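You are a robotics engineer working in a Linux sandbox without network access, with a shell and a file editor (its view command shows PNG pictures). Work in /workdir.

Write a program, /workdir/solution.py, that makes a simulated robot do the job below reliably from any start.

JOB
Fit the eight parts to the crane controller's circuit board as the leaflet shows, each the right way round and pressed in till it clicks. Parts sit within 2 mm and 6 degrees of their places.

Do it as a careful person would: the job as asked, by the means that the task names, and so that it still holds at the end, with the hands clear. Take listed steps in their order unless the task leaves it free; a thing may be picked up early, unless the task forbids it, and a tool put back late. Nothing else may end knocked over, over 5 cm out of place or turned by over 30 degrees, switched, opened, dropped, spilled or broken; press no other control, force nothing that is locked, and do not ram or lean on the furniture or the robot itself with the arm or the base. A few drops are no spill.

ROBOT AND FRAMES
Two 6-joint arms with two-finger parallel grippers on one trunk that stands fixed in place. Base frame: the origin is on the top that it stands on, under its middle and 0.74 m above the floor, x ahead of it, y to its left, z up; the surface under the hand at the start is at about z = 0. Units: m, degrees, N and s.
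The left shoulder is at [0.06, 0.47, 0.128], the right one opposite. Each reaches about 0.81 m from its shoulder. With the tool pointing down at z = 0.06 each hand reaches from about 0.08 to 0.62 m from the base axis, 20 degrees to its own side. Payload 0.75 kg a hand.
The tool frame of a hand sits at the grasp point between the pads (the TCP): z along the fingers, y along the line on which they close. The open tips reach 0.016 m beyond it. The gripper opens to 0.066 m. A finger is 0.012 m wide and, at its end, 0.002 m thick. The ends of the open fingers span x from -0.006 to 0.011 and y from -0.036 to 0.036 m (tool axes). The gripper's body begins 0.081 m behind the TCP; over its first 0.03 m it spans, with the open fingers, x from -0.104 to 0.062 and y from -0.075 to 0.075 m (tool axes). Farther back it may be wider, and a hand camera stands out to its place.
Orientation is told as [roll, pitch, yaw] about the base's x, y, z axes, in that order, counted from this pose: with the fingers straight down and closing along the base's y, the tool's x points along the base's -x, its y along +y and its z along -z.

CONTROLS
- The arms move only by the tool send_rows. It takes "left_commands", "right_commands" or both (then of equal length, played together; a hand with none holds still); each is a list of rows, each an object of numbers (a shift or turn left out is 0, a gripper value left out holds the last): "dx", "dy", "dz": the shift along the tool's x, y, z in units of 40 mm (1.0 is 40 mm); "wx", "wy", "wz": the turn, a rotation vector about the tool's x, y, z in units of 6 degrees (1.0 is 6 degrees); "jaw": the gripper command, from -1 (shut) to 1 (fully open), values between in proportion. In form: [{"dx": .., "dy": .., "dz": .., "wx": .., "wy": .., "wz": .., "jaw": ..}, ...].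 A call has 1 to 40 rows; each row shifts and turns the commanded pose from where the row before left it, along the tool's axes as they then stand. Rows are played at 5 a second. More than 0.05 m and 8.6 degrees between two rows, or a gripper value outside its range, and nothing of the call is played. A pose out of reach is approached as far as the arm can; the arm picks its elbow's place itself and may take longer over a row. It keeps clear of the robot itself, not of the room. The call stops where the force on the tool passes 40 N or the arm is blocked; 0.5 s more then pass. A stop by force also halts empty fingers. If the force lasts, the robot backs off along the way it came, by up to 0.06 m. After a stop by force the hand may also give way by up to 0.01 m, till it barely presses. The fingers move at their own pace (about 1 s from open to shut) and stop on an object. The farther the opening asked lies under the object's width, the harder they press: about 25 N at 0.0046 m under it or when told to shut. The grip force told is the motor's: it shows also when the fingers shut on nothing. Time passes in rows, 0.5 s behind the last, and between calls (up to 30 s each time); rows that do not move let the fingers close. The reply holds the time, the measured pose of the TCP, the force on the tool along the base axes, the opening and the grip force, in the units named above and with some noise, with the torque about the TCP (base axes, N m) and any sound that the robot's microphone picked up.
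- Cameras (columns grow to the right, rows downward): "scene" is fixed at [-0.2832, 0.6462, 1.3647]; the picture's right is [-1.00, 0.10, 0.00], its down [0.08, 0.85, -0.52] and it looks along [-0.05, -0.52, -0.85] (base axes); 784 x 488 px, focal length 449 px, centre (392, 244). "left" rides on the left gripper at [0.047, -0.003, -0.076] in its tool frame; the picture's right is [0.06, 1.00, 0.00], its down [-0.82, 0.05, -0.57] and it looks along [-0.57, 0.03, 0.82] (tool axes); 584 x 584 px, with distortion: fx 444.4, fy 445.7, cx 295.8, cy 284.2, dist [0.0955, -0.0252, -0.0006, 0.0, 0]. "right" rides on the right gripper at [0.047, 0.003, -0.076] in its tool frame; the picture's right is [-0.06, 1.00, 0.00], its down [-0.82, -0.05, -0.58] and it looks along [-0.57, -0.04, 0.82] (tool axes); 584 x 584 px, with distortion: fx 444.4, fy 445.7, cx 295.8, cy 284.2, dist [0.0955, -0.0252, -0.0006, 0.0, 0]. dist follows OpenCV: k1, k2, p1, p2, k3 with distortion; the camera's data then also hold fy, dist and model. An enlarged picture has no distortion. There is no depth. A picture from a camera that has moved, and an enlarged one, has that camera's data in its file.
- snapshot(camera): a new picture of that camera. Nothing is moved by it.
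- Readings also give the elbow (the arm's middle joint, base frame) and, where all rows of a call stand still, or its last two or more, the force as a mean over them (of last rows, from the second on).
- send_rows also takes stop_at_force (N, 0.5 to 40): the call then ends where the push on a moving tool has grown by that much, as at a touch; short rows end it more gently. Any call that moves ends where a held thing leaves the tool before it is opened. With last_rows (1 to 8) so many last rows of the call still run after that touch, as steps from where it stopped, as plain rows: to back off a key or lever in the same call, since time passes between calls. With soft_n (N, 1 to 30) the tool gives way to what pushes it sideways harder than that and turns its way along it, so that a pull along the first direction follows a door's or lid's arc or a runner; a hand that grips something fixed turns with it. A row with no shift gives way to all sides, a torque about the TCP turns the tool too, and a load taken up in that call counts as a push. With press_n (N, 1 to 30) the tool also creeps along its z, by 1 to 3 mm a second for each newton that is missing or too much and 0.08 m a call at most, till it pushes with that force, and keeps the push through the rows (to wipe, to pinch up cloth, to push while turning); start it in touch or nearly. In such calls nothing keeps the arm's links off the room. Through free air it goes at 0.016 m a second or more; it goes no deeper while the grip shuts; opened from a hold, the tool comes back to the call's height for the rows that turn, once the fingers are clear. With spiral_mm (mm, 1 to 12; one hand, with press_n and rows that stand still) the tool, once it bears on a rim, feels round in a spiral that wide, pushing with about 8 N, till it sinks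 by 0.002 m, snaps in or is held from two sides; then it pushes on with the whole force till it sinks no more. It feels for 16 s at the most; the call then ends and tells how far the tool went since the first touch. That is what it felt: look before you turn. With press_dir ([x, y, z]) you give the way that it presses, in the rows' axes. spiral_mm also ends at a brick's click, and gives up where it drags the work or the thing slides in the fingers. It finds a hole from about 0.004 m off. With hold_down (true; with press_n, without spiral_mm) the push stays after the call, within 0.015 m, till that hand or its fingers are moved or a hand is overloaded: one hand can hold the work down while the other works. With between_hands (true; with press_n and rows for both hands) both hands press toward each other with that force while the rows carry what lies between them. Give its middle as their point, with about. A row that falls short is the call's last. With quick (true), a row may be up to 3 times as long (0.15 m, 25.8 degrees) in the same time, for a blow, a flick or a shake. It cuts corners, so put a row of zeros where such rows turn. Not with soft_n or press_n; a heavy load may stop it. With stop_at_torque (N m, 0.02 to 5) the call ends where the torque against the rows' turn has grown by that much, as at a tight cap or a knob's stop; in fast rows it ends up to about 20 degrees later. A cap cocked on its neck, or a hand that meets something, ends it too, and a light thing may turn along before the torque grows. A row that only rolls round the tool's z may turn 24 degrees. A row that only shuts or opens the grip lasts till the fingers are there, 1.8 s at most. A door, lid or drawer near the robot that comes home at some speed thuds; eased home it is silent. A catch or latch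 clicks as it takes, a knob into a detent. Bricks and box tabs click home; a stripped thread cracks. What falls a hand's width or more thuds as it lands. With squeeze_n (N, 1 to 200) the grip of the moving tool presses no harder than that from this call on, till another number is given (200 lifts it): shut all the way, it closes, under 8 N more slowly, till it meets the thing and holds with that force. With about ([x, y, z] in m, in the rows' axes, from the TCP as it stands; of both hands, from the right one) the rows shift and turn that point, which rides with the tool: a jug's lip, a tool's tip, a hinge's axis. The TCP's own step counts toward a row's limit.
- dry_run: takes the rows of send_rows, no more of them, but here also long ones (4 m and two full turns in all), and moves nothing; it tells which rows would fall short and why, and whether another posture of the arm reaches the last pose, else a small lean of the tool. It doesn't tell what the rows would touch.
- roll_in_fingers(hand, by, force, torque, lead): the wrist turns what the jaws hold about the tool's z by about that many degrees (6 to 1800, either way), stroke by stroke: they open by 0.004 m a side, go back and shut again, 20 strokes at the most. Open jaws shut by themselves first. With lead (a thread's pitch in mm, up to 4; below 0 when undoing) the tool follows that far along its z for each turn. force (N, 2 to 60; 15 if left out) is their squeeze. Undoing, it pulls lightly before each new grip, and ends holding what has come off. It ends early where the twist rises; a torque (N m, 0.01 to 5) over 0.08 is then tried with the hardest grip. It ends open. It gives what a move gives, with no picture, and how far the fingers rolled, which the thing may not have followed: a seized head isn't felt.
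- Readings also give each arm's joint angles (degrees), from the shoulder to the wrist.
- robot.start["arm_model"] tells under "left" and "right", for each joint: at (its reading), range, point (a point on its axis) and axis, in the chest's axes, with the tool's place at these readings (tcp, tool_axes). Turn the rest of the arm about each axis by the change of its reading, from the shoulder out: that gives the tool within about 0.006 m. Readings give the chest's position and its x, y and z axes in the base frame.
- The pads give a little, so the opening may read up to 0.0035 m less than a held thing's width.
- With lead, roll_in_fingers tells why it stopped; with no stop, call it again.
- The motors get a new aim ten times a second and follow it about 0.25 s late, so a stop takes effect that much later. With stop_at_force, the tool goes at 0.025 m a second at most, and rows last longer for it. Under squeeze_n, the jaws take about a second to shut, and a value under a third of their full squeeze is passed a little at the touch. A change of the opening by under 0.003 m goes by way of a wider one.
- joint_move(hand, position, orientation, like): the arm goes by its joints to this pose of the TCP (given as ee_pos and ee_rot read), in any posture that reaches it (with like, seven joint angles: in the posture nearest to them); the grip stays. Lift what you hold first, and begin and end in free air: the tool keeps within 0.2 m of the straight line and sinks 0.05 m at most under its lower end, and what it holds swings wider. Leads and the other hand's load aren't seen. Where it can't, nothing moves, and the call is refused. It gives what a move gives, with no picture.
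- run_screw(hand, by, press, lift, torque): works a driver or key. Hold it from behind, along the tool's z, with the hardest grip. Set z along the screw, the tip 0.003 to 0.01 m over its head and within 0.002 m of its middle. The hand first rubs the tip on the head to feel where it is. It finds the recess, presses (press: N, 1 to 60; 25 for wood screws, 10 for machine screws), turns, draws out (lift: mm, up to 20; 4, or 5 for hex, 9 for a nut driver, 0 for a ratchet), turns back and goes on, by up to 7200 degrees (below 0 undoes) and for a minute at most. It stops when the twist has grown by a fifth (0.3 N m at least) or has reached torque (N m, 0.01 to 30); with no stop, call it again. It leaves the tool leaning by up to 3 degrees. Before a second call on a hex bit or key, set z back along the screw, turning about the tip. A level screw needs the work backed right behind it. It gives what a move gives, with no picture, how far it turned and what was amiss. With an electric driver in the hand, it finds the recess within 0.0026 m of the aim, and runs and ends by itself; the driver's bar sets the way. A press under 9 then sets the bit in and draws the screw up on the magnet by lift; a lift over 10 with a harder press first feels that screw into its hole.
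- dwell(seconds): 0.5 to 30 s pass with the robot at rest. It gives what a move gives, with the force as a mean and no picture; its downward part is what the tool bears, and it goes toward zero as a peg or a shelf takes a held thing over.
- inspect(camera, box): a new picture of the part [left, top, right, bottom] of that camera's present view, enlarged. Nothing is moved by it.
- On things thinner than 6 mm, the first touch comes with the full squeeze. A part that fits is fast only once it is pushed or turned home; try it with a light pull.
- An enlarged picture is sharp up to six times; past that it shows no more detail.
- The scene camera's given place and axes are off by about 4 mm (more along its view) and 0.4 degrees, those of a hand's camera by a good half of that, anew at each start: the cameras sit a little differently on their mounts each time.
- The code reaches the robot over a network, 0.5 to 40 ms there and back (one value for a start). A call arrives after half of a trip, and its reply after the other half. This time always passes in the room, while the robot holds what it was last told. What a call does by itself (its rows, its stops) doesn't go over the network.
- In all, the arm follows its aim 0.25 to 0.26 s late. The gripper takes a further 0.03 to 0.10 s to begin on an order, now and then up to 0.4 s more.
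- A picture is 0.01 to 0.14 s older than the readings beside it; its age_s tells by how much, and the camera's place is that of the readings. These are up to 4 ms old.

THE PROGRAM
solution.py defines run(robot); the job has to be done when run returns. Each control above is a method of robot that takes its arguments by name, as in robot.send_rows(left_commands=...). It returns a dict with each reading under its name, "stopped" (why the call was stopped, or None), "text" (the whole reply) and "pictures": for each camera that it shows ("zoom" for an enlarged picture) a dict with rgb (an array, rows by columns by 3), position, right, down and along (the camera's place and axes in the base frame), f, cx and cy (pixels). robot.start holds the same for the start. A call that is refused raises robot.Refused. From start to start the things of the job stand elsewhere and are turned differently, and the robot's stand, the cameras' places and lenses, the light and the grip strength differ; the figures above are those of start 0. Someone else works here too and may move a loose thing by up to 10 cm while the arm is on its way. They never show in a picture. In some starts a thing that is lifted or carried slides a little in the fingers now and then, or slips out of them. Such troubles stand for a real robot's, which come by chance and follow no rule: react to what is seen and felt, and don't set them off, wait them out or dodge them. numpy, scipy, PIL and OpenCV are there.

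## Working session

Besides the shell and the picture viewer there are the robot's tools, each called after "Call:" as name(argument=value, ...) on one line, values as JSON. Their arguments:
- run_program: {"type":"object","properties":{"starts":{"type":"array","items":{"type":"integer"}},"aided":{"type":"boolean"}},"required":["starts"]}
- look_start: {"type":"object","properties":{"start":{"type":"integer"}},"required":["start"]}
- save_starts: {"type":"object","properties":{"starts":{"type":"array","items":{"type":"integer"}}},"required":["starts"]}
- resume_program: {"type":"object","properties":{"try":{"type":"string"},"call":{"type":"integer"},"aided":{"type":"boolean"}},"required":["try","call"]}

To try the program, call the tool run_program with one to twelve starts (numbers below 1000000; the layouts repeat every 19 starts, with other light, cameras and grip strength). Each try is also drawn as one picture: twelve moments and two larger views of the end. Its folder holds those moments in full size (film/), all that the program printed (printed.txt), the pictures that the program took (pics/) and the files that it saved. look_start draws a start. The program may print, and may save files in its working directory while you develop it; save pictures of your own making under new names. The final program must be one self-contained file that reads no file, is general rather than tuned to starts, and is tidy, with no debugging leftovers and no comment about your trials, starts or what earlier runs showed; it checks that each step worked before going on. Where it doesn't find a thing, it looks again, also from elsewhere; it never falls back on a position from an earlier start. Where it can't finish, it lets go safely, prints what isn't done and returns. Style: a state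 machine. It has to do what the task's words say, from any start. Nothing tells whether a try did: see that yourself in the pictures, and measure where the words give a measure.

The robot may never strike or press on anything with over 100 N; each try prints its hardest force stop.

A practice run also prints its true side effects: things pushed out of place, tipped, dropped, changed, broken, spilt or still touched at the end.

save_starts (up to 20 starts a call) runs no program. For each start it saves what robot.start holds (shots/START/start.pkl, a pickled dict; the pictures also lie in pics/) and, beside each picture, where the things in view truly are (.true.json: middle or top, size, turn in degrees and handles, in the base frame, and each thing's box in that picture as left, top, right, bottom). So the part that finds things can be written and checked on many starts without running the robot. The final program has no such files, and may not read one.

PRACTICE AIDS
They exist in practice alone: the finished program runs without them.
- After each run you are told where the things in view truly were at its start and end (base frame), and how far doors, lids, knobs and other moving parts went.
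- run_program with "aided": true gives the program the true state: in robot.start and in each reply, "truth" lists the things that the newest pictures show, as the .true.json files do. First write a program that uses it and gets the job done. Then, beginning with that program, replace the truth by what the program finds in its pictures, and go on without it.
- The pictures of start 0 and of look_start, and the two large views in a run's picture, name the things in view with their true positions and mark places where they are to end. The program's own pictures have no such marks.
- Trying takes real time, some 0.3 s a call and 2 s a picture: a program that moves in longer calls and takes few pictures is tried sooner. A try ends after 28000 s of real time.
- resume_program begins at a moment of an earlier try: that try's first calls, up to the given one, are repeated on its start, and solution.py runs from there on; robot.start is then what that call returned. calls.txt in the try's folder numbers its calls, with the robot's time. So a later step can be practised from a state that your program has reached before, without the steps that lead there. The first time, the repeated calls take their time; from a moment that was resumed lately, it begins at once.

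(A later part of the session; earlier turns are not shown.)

```bash
cd /workdir; du -sh runs/012*; grep -v -e '-- ' -e push runs/012_start2/log.txt | cut -c1-230 | sed 's/array//g; s/np.float64//g; s/  */ /g'
```

```text
73M	runs/012_start13
83M	runs/012_start2
[15 28s] right 7 [-0. 0.1 -0.31 -4.7 -0.74 -0.84 -0.18 0.08 -0. -0. 0. -0.08 0.08 0.16 0.2 ] [0.94 0.94 0.92] [252.42 -92.96 24.6 ]
[28 51s] left 5 [-0.15 -0.13 0.4 -1.84 1.82 1.11 0.08 0.17 0. 0.15 -1.78 0.83 -0.11 0.01 -0.02] [1.01 1.01 1.01] [236.56 -83.44 24.6 ]
[45 72s] candidates orange [ 312. -222.] 0.64 green [ 332. -305.] 0.49 black [ 78. 142.] 0.42 rose [350. 0.] 0.39 blue [138. 48.] 0.32 rose [195. 205.] 0.32 rose [242. 162.] 0.20 yellow [ 102. -240.] 0.19 green [ 198. -140.] 0.
[49 79s] seen [('relay', -113, 12, 0.25), ('speed ', 342, 180, 0.8)] (([ 104., -231., 8.]), -134, 0, 'low 0.9') TRUE ('speed ', ([ 103., -230., 8.]), 166.0, 0)
[53 88s] seen [('termin', 477, 105, 0.7)] (([ 332., -305., 24.]), -136, 0, 'low 13.1') TRUE ('termin', ([ 330., -308., 25.]), -136.0, 0)
[57 95s] seen [('relay', 562, 28, 0.74)] (([ 309., -222., 25.]), 121, 0, 'low 11.1') TRUE ('relay', ([ 310., -224., 27.]), 121.0, 0)
[59 98s] seen [('relay', 511, 24, 0.76)] (([ 310., -222., 25.]), 121, 0, 'low 11.1') TRUE ('relay', ([ 310., -224., 27.]), 121.0, 0)
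[63 105s] seen [('proces', 727, 332, 0.63)] (([150., 53., 22.]), 15, 0, 'low 13.9') TRUE ('proces', ([154., 52., 22.]), 14.0, 0)
[67 114s] seen [('motor ', -86, 5, 0.25), ('cartri', 418, 162, 0.73)] (([351., -3., 25.]), -49, 1, 'low 13.4') TRUE ('cartri', ([354., -7., 25.]), -50.0, 0)
[72 127s] seen [('displa', 212, 56, 0.48)] (([ 84., 147., 7.]), -59, 180, 'low -2.4') TRUE ('displa', ([ 89., 147., 10.]), -61.0, 180)
[76 136s] seen [('motor ', 502, 77, 0.73)] (([190., 200., 13.]), -3, 0, 'low 0.9') TRUE ('motor ', ([195., 198., 12.]), -4.0, 0)
[80 142s] seen [('motor ', 346, 44, 0.67)] (([241., 153., 25.]), 154, 0, 'low 13.0') TRUE ('motor ', ([245., 152., 26.]), 153.0, 0)
[80 142s] plan processor module left fits width 26 41 slant 0 0
[82 147s] relocated 0.54 [-0.06 -0.42 0.12 0.92 0.09 -0.28]
[85 151s] reach [0.8 1.35 1.39] [ 1.6 -1.3 3.1]
[87 154s] reach [ 1.32 -0.79 -0.92] [ 0.3 -1.5 3.3]
[88 155s] gripped 25.40 26
[90 157s] held 0.49 316 [-0.57 -0.03 -0.18 0.26 0.2 -0.1 ]
[92 162s] hover [-0.11 0.28 0.31 -2.57 -0.34 -2.1 ]
[93 162s] held 0.42 312 [-0.18 -0.58 0.06 -0.02 0.01 0.06]
[93 162s] board 0.65 716 [ 0.04 0.07 0. -0.11 -0.31 0.04]
[101 172s] dipped [-0.22 -0.05 -0.06 -0.19 0.19 3.66] [ 1.1 -3.5 8.3] None
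[107 176s] held 0.42 312 [-0.18 0.29 -0.13 0.1 0.02 -0.19]
[107 176s] board 0.63 661 [ 0.06 0.1 0.02 -0.3 -0.36 0.09]
[107 176s] pressed True [-0.45 -0.34 0.01 0.08 -0.26 -1.39]
[111 179s] board 0.68 1260 [-0.01 -0.04 0.05 -0.15 -0.63 0.05]
[111 179s] checked 0.49 [-0.18 -0.71 0.08 0.18 -0.27 -1.26] True ('proces', ([212., -31., 33.]), -90.0, 0)
[111 179s] plan display module left down at [241. 75. 32.] rest 120 width 34 49 slant 0 54
[113 185s] relocated 0.69 [-0.14 0.25 -1.83 0.55 0.1 -0.92]
[117 190s] reach [0.86 0.49 0.04] [-0.6 -0.5 2.9]
[118 191s] gripped 32.70 34
[120 193s] held 0.59 176 [ 0.34 5.3 -0.4 -0.72 0.22 -1.11]
[123 203s] down [-0.25 -0.62 0.16 3.4 -0.74 3.44] [-1.6 2.3 7.6]
[130 212s] seen [('displa', 780, 115, 0.65)] (([238., 71., 26.]), 120, 120, 'low 13.2') TRUE ('displa', ([241., 68., 26.]), 120.0, 124)
[130 212s] plan display module right down at [196. 88. 22.] rest 0 width 34 49 slant 23 54
[133 226s] relocated 0.60 [ 1.76 -2.81 0.39 -0.69 -1.3 -2.03]
[136 230s] reach [-0.78 0.59 -0.89] [-3.2 -9.2 2. ]
[137 231s] gripped 33.00 34
[139 232s] held 0.62 214 [-0.43 5.19 -0.49 -0.11 0.02 0.58]
[142 240s] down [ 0.14 -0.32 0.24 1.68 -0.42 3.69] [ -7.5 -11.8 6.7]
[150 254s] seen [('displa', 539, 17, 0.51)] (([203., 84., 23.]), 59, 0, 'low 12.9') TRUE ('displa', ([207., 83., 24.]), 59.0, 0)
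[152 258s] seen [('displa', 549, 10, 0.54)] (([203., 85., 24.]), 59, 1, 'low 13.4') TRUE ('displa', ([207., 83., 24.]), 59.0, 0)
[154 267s] seen [('displa', 544, 20, 0.54)] (([204., 84., 25.]), 59, 1, 'low 14.4') TRUE ('displa', ([207., 83., 24.]), 59.0, 0)
[154 267s] plan display module left fits width 30 45 slant 1 0
[156 276s] relocated 0.53 [-0.39 -0.34 0.12 -0.86 0.51 -0.43]
[159 281s] reach [-1.14 1.74 2.52] [ 0.6 -1.4 3.7]
[161 283s] reach [-0.45 0.68 -0.91] [-0.4 -1.2 3.7]
[162 284s] gripped 29.80 30
[164 286s] held 0.61 291 [-0.39 0.63 0. -0.06 0.23 0.88]
[166 294s] hover [-0.33 0.12 -0.08 -1.21 -0.47 -0.57]
[167 294s] held 0.44 285 [-0.78 5.92 -0.19 2.32 0.02 0.1 ]
[167 294s] board 0.73 285 [ 0.02 0.07 0.07 0.09 0.18 -0.28]
[173 302s] dipped [-0.2 -0.13 -0.06 0.69 -0.18 4.95] [ 3.4 -6.5 12.2] None
[183 308s] held 0.43 276 [-0.08 6.22 0.19 1.25 0.28 -0.65]
[183 308s] board 0.73 265 [ 0.04 0.01 0.02 0.38 -0.15 -0.14]
[183 308s] pressed False [-2.59 5.08 -0.73 2.07 -6. 4.42]
[185 310s] held 0.50 278 [ 0.19 0.11 0.09 0.08 -0.06 -0.06]
[185 310s] board 0.74 287 [ 0. -0.01 0.03 0.29 0.06 0.09]
[193 320s] dipped [-0.36 0.38 0.09 -1.09 -0.38 2.35] [ 0.5 -2. 8.6] None
[200 325s] held 0.45 279 [-0.25 -0.4 -0.18 -0.25 -0.13 0.26]
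[200 325s] board 0.69 268 [ 0.11 0.16 -0.08 0.56 -0.14 0.03]
[200 325s] pressed True [-0.66 -0.59 0.52 -0.74 -0.34 -2.21]
[204 329s] board 0.68 273 [ 0.04 -0.02 -0.15 0.67 0.03 0.1 ]
[204 329s] checked 0.49 [-0.89 -3.02 0.47 -0.08 -0.04 -1.01] True ('displa', ([266., -31., 36.]), -91.0, 6)
[204 329s] plan motor driver left down at [189. 93. 14.] rest 0 width 14 29 slant 0 0
[206 336s] relocated 0.78 [ 0.15 0.65 -0.11 -0.48 -0.35 -0.88]
[211 343s] reach [-0.48 -0.74 2.47] [ 1.5 -0.1 3.7]
[213 346s] reach [-0.11 0.4 -0.04] [ 0.1 -0.5 3.2]
[214 346s] gripped 13.10 14
[216 348s] held 0.75 204 [ 0.28 -0.14 -0.03 -0.66 -0.07 0.66]
[218 355s] down [-0.26 -0.01 -0.16 0.09 0.31 1.87] [-0.3 -1.3 12.7]
[226 364s] seen [('motor ', 546, 59, 0.79)] (([188., 97., 25.]), -180, 0, 'low 13.5') TRUE ('motor ', ([192., 95., 26.]), 180.0, 0)
[226 364s] plan motor driver right fits width 14 29 slant 0 0
[229 375s] relocated 0.63 [-0.62 -0.8 0.09 0.51 -0.34 -0.4 ]
[231 378s] reach [ 0.55 -1.85 9.27] [ 4.5 15.5 -1.6]
[233 380s] reach [-0.53 -0.27 0.61] [ 5.5 20.1 -0.9]
[234 381s] gripped 12.80 14
[236 382s] held 0.65 201 [ 0.21 -0.1 0.72 -0.63 0.18 1.39]
[240 389s] hover [ 0.07 0.2 1.16 -1.88 -0.11 -0.76]
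[241 389s] held 0.48 192 [-0.52 1.3 -0.33 1.59 0.31 -1.7 ]
[241 389s] board 0.60 521 [ 0.04 0.04 -0.14 -0.12 -0.28 -0.07]
[249 400s] dipped [-0.07 0.08 0.38 1.22 0.74 4.25] [ 1.2 1.5 12.3] None
[254 403s] held 0.53 192 [-0.04 -1.02 0.36 -1.26 0.02 1.07]
[254 403s] board 0.54 462 [-0. 0.08 -0.07 0.09 0.05 0.04]
[254 403s] pressed True [ 1.33 0.04 -0.05 -0.04 1.2 -2.93]
[258 407s] board 0.60 856 [ 0.09 -0.01 -0.06 0.24 0.1 -0.11]
[258 407s] checked 0.60 [ 1.22 -0.09 0.37 0.1 0.65 -1.75] True ('motor ', ([267., -85., 37.]), -90.0, 0)
[258 407s] plan motor driver left fits width 14 29 slant 0 0
[261 413s] relocated 0.79 [-1.03 1.03 -0.03 0.28 1.97 -0.43]
[263 416s] reach [0.79 0.89 1.2 ] [-0.5 -1.4 3.3]
[265 419s] reach [ 1.35 0.15 -0.18] [ 1.2 -1.6 3.4]
[266 420s] gripped 13.00 14
[268 421s] held 0.75 353 [-0.01 0.35 0.12 0.41 0.15 -0.1 ]
[276 438s] hover [ 0.47 0.44 0.23 -1.39 0.79 -8.69]
[277 438s] held 0.69 322 [ 0.33 1.01 0.08 0.54 -0.2 -0.57]
[277 438s] board 0.60 441 [-0.04 -0.15 0.08 0.33 -0.43 0.19]
[285 449s] dipped [ 0.66 0.2 0.14 -0.88 1.19 -1.26] [ 3.1 -13.7 7.1] None
[288 450s] held 0.61 326 [-0.25 2.35 -0.1 0.81 0.07 -0.82]
[288 450s] board 0.61 377 [ 0.04 -0.03 -0.15 -0.41 -0.15 0.06]
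[288 450s] pressed True [-0.04 -2.37 0.47 0.83 0.06 -0.47]
[292 455s] board 0.63 636 [ 0.03 -0.14 -0.15 -0.13 -0.25 -0.18]
[292 455s] checked 0.64 [ 0.01 -1.54 0.8 -0.18 0.04 -1.75] True ('motor ', ([212., -85., 37.]), -90.0, 0)
[292 455s] plan relay right fits width 21 36 slant 0 0
[295 464s] relocated 0.72 [-2.28 -1.63 1.08 -0.89 1.6 -5.17]
[297 466s] reach [ 0.5 -1.69 -2.26] [1.6 0. 3. ]
[299 469s] reach [0.32 0.57 1. ] [0.3 0.2 3.5]
[300 470s] gripped 20.10 21
[302 471s] held 0.78 86 [-1.04 1.03 -0.46 0.46 0.5 -1. ]
[304 479s] hover [-0.06 0.13 -0.01 0.25 1.34 1.8 ]
[305 479s] held 0.64 81 [-0.14 -1.64 0.52 0.41 0.21 -1.65]
[305 479s] board 0.60 505 [-0.15 0.14 -0.13 0.57 -0.84 0.12]
[311 487s] dipped [ 0.23 -0.15 0.1 0.24 0.16 1.55] [-0.3 -0.8 8.1] None
[316 490s] held 0.61 82 [ 0.14 -0.88 -0.35 -0.1 0.01 -0.39]
[316 490s] board 0.62 412 [-0.06 0.12 -0.17 0.55 -0.28 -0.01]
[316 490s] pressed True [-0.51 -0.07 0.39 0.25 -0.04 -3.32]
[320 494s] board 0.63 689 [-0.09 -0.06 -0.08 0.51 -0.25 0.02]
[320 494s] checked 0.73 [ 0.2 0.97 -0.01 -0.05 0.16 -2.5 ] True ('relay', ([ 266., -123., 39.]), -90.0, 1)
[320 494s] plan terminal plug right fits width 15.40 30.40 slant 0 0
[322 497s] relocated 0.05 [-0.26 -0.09 0.88 -5.08 6.05 -1.02]
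[322 497s] TROUBLE the terminal plug is not where it was
[327 504s] seen [None] None TRUE ('termin', ([ 256., -264., 25.]), -130.0, 0)
[333 512s] candidates green [ 255. -262.] 0.46 black [ 162. -420.] 0.14 black [ 405. -498.] 0.09 black [ 202. -178.] 0.05 green [ 232. -170.] 0.05 green [ 282. -148.] 0.05 black [ 362. -335.] 0.05 green [ 200. -145.] 0.04 green [ 
[337 518s] seen [('termin', 428, 126, 0.67)] (([ 256., -262., 24.]), -130, 0, 'low 13.0') TRUE ('termin', ([ 256., -264., 25.]), -130.0, 0)
[337 518s] plan terminal plug right fits width 15.40 30.40 slant 0 0
[339 524s] relocated 0.51 [ 0.05 -0.22 -0.13 0.59 0.14 -0.24]
[341 527s] reach [-0.14 0.3 -0.33] [1.5 0.6 2.2]
[342 528s] gripped 15.10 15.40
[344 529s] held 0.59 151 [ 1.28 -0.28 -0.28 -0.55 0.33 1.14]
[346 533s] hover [ 0.11 0.2 0.12 -1.24 2.49 -0.01]
[347 533s] held 0.51 150 [-0.36 0.37 -0.2 0.55 0.17 -0.58]
[347 533s] board 0.49 419 [ 0.07 -0.01 -0.18 0.66 0.32 0.18]
[355 544s] dipped [ 0.06 0.05 0.29 -0.64 -0.54 2.96] [-0.2 -0.2 8.4] None
[360 546s] held 0.57 149 [-0. 0.66 0.26 0.74 0.14 -1.16]
[360 546s] board 0.55 259 [ 0.05 0.04 -0.03 0.8 0.64 0.19]
[360 546s] pressed True [ 0.27 0.5 0.26 -0.84 0.45 -1.18]
[364 551s] board 0.44 551 [-0.15 -0.34 -0.02 1.2 0.49 -1.11]
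[364 551s] checked 0.60 [-1.48 2.33 0.25 -1.64 -0.1 0.61] True ('termin', ([ 266., -157., 36.]), -89.0, 0)
[364 551s] plan cartridge fuse right fits width 12 27 slant 1 0
[366 553s] relocated 0.73 [-0.14 -0.26 -0.78 0.56 0.54 -2.49]
[371 560s] reach [ 0.94 1.32 -0.81] [1.4 1.7 3.2]
[373 562s] reach [ 0.19 1.19 -0.82] [0.7 0.8 3.2]
[374 563s] gripped 11.20 12
[376 565s] held 0.75 101 [ 0.12 -0.47 -0.17 -0.56 0.34 0.28]
[378 571s] hover [-0.11 -0.04 0.24 -1.31 -0.28 1.23]
[379 571s] held 0.68 95 [-0.73 0.51 0.44 0.82 0.04 -0.85]
[379 571s] board 0.55 302 [-0. 0.01 -0.11 0.42 -0.36 0.27]
[382 575s] dipped [ 0.13 0.06 0.49 -0.41 0.12 1.81] [-0.4 -2.4 10.1] None
[387 577s] held 0.66 88 [-0.66 -5.19 -0.15 -3.15 0.09 2.1 ]
[387 577s] board 0.65 196 [-0.03 0.04 -0.09 0.44 0.06 0.57]
[387 577s] pressed True [-0.39 5.14 0.63 -3.43 -0.07 -5.28]
[391 582s] board 0.57 447 [-0.05 -0.11 -0.03 0.51 -0.2 0.21]
[391 582s] checked 0.61 [-0.28 -1.68 0.56 0.28 -0.37 -3. ] True ('cartri', ([ 212., -157., 36.]), 91.0, 1)
[391 582s] plan speed knob right fits width 20 35 slant 0 0
[393 583s] relocated 0.70 [ 0.1 -0.02 -0.03 -0.03 0.03 1.83]
[396 588s] reach [-1.13 -0.01 -2.39] [-1.4 1.8 3.1]
[398 590s] reach [-1.04 -0.22 1.36] [0.1 0.7 2.8]
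[399 591s] gripped 19.00 20
[401 593s] held 0.67 148 [ 0.16 -0.01 -0.18 0.08 0.51 0.73]
[403 596s] hover [ 0.14 0.35 0.46 -0.58 1.19 0.4 ]
[404 596s] held 0.57 150 [ 0.03 -0.08 -0.11 0.06 -0.02 -0.02]
[404 596s] board 0.42 592 [-0.05 -0.05 -0.02 0.19 -0.35 -0.42]
[409 603s] dipped [ 0.12 -0.14 -0.2 0.51 0.36 5.93] [0.9 0. 3.6] None
[414 606s] held 0.60 139 [-0.14 0.25 -0.45 0.23 -0.08 -0.5 ]
[414 606s] board 0.52 430 [-0.04 -0.12 -0.1 0.07 -0.32 -0.18]
[414 606s] pressed True [ 0.08 -0.38 0.31 1.04 -0.09 0.8 ]
[418 610s] board 0.52 660 [ 0.07 -0.09 -0.09 -0.01 -0.27 0.08]
[418 610s] checked 0.63 [ 0.07 0.2 -0.48 0.72 -0.05 0.97] True ('speed ', ([ 212., -123., 40.]), 150.0, 0)
```

```bash
cd /workdir; ls; ls runs; wc -l src/*.py dev/*.py; df -h /workdir /tmp | cat; nproc
```

```text
dev
pics
runs
shots
solution.py
src
start0
v
002_start0
003_start0
004_start0
005_start0
005_start1
005_start7
006_start1
007_start1
008_start14
008_start2
008_start3
008_start5
009_start13
009_start4
010_start2
010_start4
011_start2
012_start13
012_start2
   155 src/a_geom.py
   164 src/b_model.py
   329 src/c_vision.py
   300 src/d_arm.py
   174 src/e_parts.py
   229 src/f_room.py
   251 src/g_plan.py
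   403 src/h_job.py
  2006 dev/S.py
    20 dev/an1.py
    16 dev/an2.py
    22 dev/b1.py
    12 dev/b2.py
    47 dev/b3.py
    10 dev/b4.py
    21 dev/ba.py
     8 dev/build.py
     7 dev/cam.py
    76 dev/dbg.py
    91 dev/eng.py
    16 dev/f1.py
    52 dev/f2.py
    16 dev/fake.py
   104 dev/fit.py
    22 dev/k1.py
    41 dev/k2.py
    90 dev/kin.py
    26 dev/l1.py
    14 dev/m1.py
    16 dev/p1.py
    17 dev/p2.py
     9 dev/p3.py
    33 dev/parts.py
    32 dev/s1.py
    13 dev/s2.py
    30 dev/s3.py
    19 dev/show.py
     6 dev/showlog.py
    30 dev/t1.py
    18 dev/t2.py
    33 dev/t3.py
    36 dev/t4.py
    14 dev/tile.py
    25 dev/x_dip.py
    17 dev/x_ins.py
     8 dev/x_run.py
  5078 total
Filesystem      Size  Used Avail Use% Mounted on
/dev/vda        252G  2.3G   79G   3% /
/dev/vda        252G  2.3G   79G   3% /
2
```

```bash
cd /workdir; cat src/a_geom.py src/b_model.py
```

```text
"""Fits the eight parts to the crane controller's circuit board.

Lengths are in mm, angles in degrees, and poses are 4 x 4 matrices in the base frame unless
their name says otherwise. The hand cameras find the board and the parts by laying solid
models over their pictures; the same sightings calibrate the arms. The state machine is Job.
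"""
import copy
import itertools

import cv2
import numpy as np
from scipy.optimize import least_squares
from scipy.spatial import ConvexHull
from scipy.spatial.transform import Rotation

# ---------------------------------------------------------------- geometry

X, Y, Z = np.eye(3)
DOWN = np.diag([-1.0, 1.0, -1.0])


def pose(rot=np.eye(3), pos=(0, 0, 0)):
    rot, pos = np.asarray(rot, float), np.asarray(pos, float)
    out = np.zeros(np.broadcast_shapes(rot.shape[:-2], pos.shape[:-1]) + (4, 4))
    out[..., :3, :3], out[..., :3, 3], out[..., 3, 3] = rot, pos, 1
    return out


def shift(pos):
    return pose(pos=pos)


inv = np.linalg.inv
norm = np.linalg.norm


def unit(v):
    return v / np.maximum(norm(v, axis=-1, keepdims=True), 1e-12)


def carry(m, points):
    """The points, given in the frame m, in the frame that m is given in."""
    return points @ m[:3, :3].T + m[:3, 3]


def spin(vector):
    """Rotation matrices from rotation vectors."""
    vector = np.asarray(vector, float)
    flat = Rotation.from_rotvec(vector.reshape(-1, 3), degrees=True).as_matrix()
    return flat.reshape(vector.shape + (3,))


def spin_of(rot):
    flat = Rotation.from_matrix(rot.reshape(-1, 3, 3)).as_rotvec(degrees=True)
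    return flat.reshape(rot.shape[:-1])


def angle(a, b):
    return np.degrees(np.arccos(np.clip((unit(a) * unit(b)).sum(-1), -1, 1)))


def align(a, b):
    """The least rotation that takes the direction a to b."""
    axis = np.cross(a, b)
    if norm(axis) < 1e-9:
        axis = np.cross(a, [0.3, 0.5, 0.8])
    return spin(unit(axis) * angle(a, b))


def wrap(degrees):
    return (degrees + 180) % 360 - 180


def heading(v):
    return np.degrees(np.arctan2(v[..., 1], v[..., 0]))


def nudge(m, step, centre=(0, 0, 0)):
    """The pose m turned by step[:3] about its point `centre` and shifted by step[3:]."""
    pivot, rot = carry(m, np.asarray(centre, float)), spin(step[:3])
    return pose(rot, pivot + step[3:] - rot @ pivot) @ m


def step_between(a, b, centre=(0, 0, 0)):
    """The step by which nudge takes the pose a to b."""
    centre = np.asarray(centre, float)
    return np.r_[spin_of(b[:3, :3] @ a[:3, :3].T), carry(b, centre) - carry(a, centre)]


def between(a, b, count):
    """Poses along the straight line from a (left out) to b."""
    step = step_between(a, b)
    return np.array([nudge(a, step * k / count) for k in range(1, count + 1)])


def ring(count):
    a = np.arange(count) * 2 * np.pi / count
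    return np.c_[np.cos(a), np.sin(a)]


def box(x, y, length, width, low, high, material, chamfer=0):
    """A solid is the hull of some corners, with a material. The chamfer is at the foot."""
    layers = [(high, 0)] + ([(low + chamfer, 0), (low, chamfer)] if chamfer else [(low, 0)])
    return np.array([(x + a * (length / 2 - cut), y + b * (width / 2 - cut), z)
                     for z, cut in layers for a in (-1, 1) for b in (-1, 1)]), material


def cylinder(x, y, diameter, low, high, material, sides=12, chamfer=0):
    """The chamfer is at the top."""
    layers = [(low, 0)] + ([(high - chamfer, 0), (high, chamfer)] if chamfer else [(high, 0)])
    return np.vstack([np.c_[ring(sides) * (diameter / 2 - cut) + [x, y], np.full(sides, z)]
                      for z, cut in layers]), material


def planes_of(corners):
    planes = ConvexHull(corners).equations
    return planes[np.unique(planes.round(5), axis=0, return_index=True)[1]]


class Shape:
    """Convex solids, with points spread along their edges."""

    def __init__(self, solids, spacing):
        self.solids = solids
        self.planes = [planes_of(corners) for corners, _ in solids]
        self.material = np.array([material for _, material in solids] + ["ground"])
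        self.corners = np.vstack([corners for corners, _ in solids])
        self.centre = (self.corners.min(0) + self.corners.max(0)) / 2
        self.radius = norm(self.corners - self.centre, axis=1).max()
        points, along = [], []
        for corners, _ in solids:
            hull = ConvexHull(corners)
            for i, neighbours in enumerate(hull.neighbors):
                for j in neighbours[neighbours > i]:
                    if hull.equations[i, :3] @ hull.equations[j, :3] < 0.9999:
                        a, b = corners[np.intersect1d(hull.simplices[i], hull.simplices[j])]
                        count = max(1, round(norm(b - a) / spacing))
                        points += [a + (b - a) * (k + 0.5) / count for k in range(count)]
                        along += [b - a] * count
        self.points, self.along = np.array(points), unit(np.array(along))

    def cast(self, eye, rays):
        """Depth, solid (-1 for none) and face normal of what each ray meets first."""
        depth, solid = np.full(len(rays), np.inf), np.full(len(rays), -1)
        normal = np.zeros((len(rays), 3))
        for k, planes in enumerate(self.planes):
            slope = planes[:, :3] @ rays.T
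            slope[slope == 0] = 1e-12
            reach = -(planes[:, :3] @ eye + planes[:, 3])[:, None] / slope
            entries = np.where(slope < 0, reach, -np.inf)
            entry, leave = entries.max(0), np.where(slope > 0, reach, np.inf).min(0)
            hit = np.flatnonzero((entry < leave) & (entry < depth) & (entry > 0))
            depth[hit], solid[hit] = entry[hit], k
            normal[hit] = planes[entries[:, hit].argmax(0), :3]
        return depth, solid, normal


# ---------------------------------------------------------------- the kit

# The board's frame lies on the middle of its top, x along it toward the power socket.
# A part's frame lies under its middle, with the board's axes once it is fitted.
BOARD_HEIGHT = 24.6
WOOD_HEIGHT = 14.0
SOCKET_HEIGHT = 6.75


def headers(row, long, short, height=10.0):
    return [box(0, row, long, 5, 0, height, "black", 1.2),
            box(0, -row, short, 5, 0, height, "black", 1.2)]


def socket(x, y, length, width, wall=1.6):
    return ([box(x, y + s * (width - wall) / 2, length, wall, 0, SOCKET_HEIGHT, "black")
             for s in (-1, 1)] +
            [box(x + s * (length - wall) / 2, y, wall, width - 2 * wall, 0, SOCKET_HEIGHT, "black")
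             for s in (-1, 1)])


def header_sockets(x, y, row, long, short):
    return socket(x, y + row, long + 4.2, 9.2) + socket(x, y - row, short + 4.2, 9.2)


def power_socket(y):
    walls = [(65.35, 67.2, -12.15, 12.15), (67.2, 76.85, 10.3, 12.15), (67.2, 76.85, -12.15, -10.3),
             (76.85, 79.1, 2.8, 12.15), (76.85, 79.1, -12.15, -2.8), (79.1, 81, -12.15, 12.15)]
    return [box((a + b) / 2, y + (c + d) / 2, b - a, d - c, 0, SOCKET_HEIGHT, "green")
            for a, b, c, d in walls]


BOARD_SOLIDS = (
    [box(0, 0, 180, 110, -1.6, 0, "board"), box(0, 0, 194.2, 122.3, -10.6, -8.5, "metal")]
    + header_sockets(-55, -26, 10.5, 40, 26) + header_sockets(-55, 28, 10.5, 26, 16)
    + header_sockets(0, 28, 8.5, 20, 10) + header_sockets(0, -26, 8.5, 20, 10)
    + header_sockets(38, 28, 7, 14, 8) + power_socket(28) + socket(72, -26, 16.3, 19.3, 1.7)
    + [box(38, -26, 13.7, 13.7, 0, 6.9, "metal"), cylinder(38, -26, 6, 6.9, 17.6, "shaft", 12, 1.5)]
    + [cylinder(a * 85.2, b * 50.1, 5.3, 0, 1.3, "metal", 10) for a in (-1, 1) for b in (-1, 1)]
    + [box(-78 + 9 * k, -3, 3.4, 1.8, 0, 0.2, "black") for k in range(18)])


class Kind(Shape):
    """A kind of part.

    colour: the material that it is told by. weight: its centre of gravity.
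    twins: by how many turns about its z it looks and fits the same (0 for all).
    holds: for turning it over, (closing axis, width, x or y across, z) of places to pinch.
    grips: for fitting it, (closing axis, width, height of the fingertips).
    """

    def __init__(self, name, solids, colour, weight, holds, grips, twins=1):
        super().__init__(solids, 1.0)
        self.name, self.colour, self.weight = name, colour, np.array(weight, float)
        self.holds, self.grips, self.twins = holds, grips, twins
        self.materials = sorted(set(self.material[:-1]))
        self.marked = [m for m in self.materials if m not in ("metal", "wire")]
        self.hull = self.corners[ConvexHull(self.corners).vertices]
        self.top = self.corners[:, 2].max()
        self.outlines = None

    def apart(self, a, b):
        """The angle between two rotations of the part, as far as it shows."""
        d = a.T @ b
        if self.twins == 0:
            return angle(d[2], Z)
        trace = max(np.trace(d), 2 * d[2, 2] - np.trace(d)) if self.twins == 2 else np.trace(d)
        return np.degrees(np.arccos(np.clip((trace - 1) / 2, -1, 1)))


SCREWS = (-7.6, -2.53, 2.53, 7.6)
PROCESSOR = Kind(
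    "processor module",
    headers(10.5, 40, 26) + [
        box(0, 0, 52, 26, 10, 11.6, "blue"), box(7.7, 0, 18.8, 15.0, 11.6, 14.4, "metal"),
        box(-10, 0, 6, 6, 11.6, 12.8, "black"), box(-22.4, 0, 7, 7.5, 11.6, 15.3, "metal")],
    "blue", (0, 0.5, 8.5),
    holds=[(1, 26, u, 6.5) for u in (-7, 0, 7)] + [(0, 52, u, 10.8) for u in (-5, 0, 5)],
    grips=[(1, 26, 7.0)])
DISPLAY = Kind(
    "display module",
    headers(10.5, 26, 16) + [
        box(0, 0, 34, 26, 10, 11.6, "black"), box(0, 0, 30, 17, 11.6, 19.6, "metal"),
        box(0, 0, 28.5, 15.2, 19.6, 19.8, "black")],
    "black", (0, 0.3, 12.0),
    holds=[(1, 26, 0, 7), (0, 34, 0, 10.8)],
    grips=[(1, 17, 13.0), (0, 30, 13.0)])
DRIVER = Kind(
    "motor driver",
    headers(8.5, 20, 10) + [box(0, 0, 22, 22, 10, 11.6, "red"), box(0, 0, 14.1, 14, 11.6, 13.9, "metal")]
    + [box(3.22 * k, 0, 1.2, 14, 13.9, 23.9, "metal") for k in range(-2, 3)],
    "red", (0, 0.5, 12.5),
    holds=[(1, 22, 0, 8.5), (0, 22, 0, 10.8)],
    grips=[(1, 14, 15.0), (0, 14, 15.0)])
RELAY = Kind(
    "relay",
    headers(7, 14, 8, 8.9) + [box(0, 0, 17, 21, 8.9, 27, "orange")],
    "orange", (0, 0, 16.5),
    holds=[(1, 21, 0, 17), (0, 17, 0, 17)],
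    grips=[(1, 21, 14.5), (0, 17, 14.5)])
PLUG = Kind(
    "terminal plug",
    [box(0, 0, 8.8, 20, 0, 7.8, "green", 1), box(5.65, 0, 2.5, 4.7, 0.5, 7.8, "green"),
     box(0.5, 0, 15.4, 22, 7.8, 21.5, "green")]
    + [cylinder(-1.5, y, 3.6, 21.5, 21.9, "metal", 8) for y in SCREWS]
    + [box(8.3, y, 0.2, 3.1, 11.3, 15.8, "black") for y in SCREWS],
    "green", (0.4, 0, 12.0),
    holds=[(1, 22, 0.5, 14), (0, 15.4, 0, 14)],
    grips=[(1, 22, 12.0), (0, 15.4, 12.0)])
FUSE = Kind(
    "cartridge fuse",
    [box(0, 0, 12, 15, 0, 20.5, "rose", 1), box(0, 0, 13, 16, 20.5, 22, "metal"),
     box(0, 0, 1.8, 9.5, 22, 22.3, "wire")],
    "rose", (0, 0, 11.3),
    holds=[(1, 15, 0, 11), (0, 12, 0, 11)],
    grips=[(1, 15, 12.0), (0, 12, 12.0)], twins=2)
KNOB = Kind(
    "speed knob",
    [cylinder(0, 0, 19.6, 0, 14.6, "yellow", 24), cylinder(0, 0, 14.8, 14.6, 15, "black", 16),
     cylinder(0, 0, 6.4, -0.05, 0, "hole")],
    "yellow", (0, 0, 7.6),
    holds=[(1, 20, 0, 7.5)],
    grips=[(1, 20, 5.0)], twins=0)
KINDS = (PROCESSOR, DISPLAY, DRIVER, RELAY, PLUG, FUSE, KNOB)


def look_alikes(kind):
    """The kinds that can't be told from this one by their colour alone, itself included."""
    return next((family for family in ((DRIVER, FUSE), (RELAY, KNOB)) if kind in family), (kind,))


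class Slot:
    """A place on the board. `mouth` is how far above its seat the part begins to enter."""

    def __init__(self, kind, x, y, z=2.1, mouth=SOCKET_HEIGHT - 2.1):
        self.kind, self.seat, self.mouth = kind, shift([x, y, z]), mouth
        self.filled = False


def leaflet_steps():
    return [Slot(PROCESSOR, -55, -26), Slot(DISPLAY, -55, 28), Slot(DRIVER, 0, 28),
            Slot(DRIVER, 0, -26), Slot(RELAY, 38, 28), Slot(PLUG, 72, 28), Slot(FUSE, 72, -26),
            Slot(KNOB, 38, -26, 8.6, 9.0)]


# ---------------------------------------------------------------- the gripper

TIP = np.array([3.3, 0.0, 16.0])
# Sections through a finger: z, least and greatest x, inner and outer y beyond half the opening.
FINGER = np.array([[16, -1.6, 8.3, -0.1, 1.6], [-14, -12.6, 14.4, 2.95, 14.1],
                   [-38, -26, 24, 4, 26], [-70, -28, 28, 4, 45]])


def finger_section(k, width, side):
    z, left, right, inner, outer = FINGER[k]
    return np.array([(x, side * (width / 2 + y), z)
                     for x, y in ((left, inner), (right, inner), (right, outer), (left, outer))])


def finger_solids(width):
    return [np.vstack([finger_section(k, width, side), finger_section(k + 1, width, side)])
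            for side in (-1, 1) for k in range(len(FINGER) - 1)]
```

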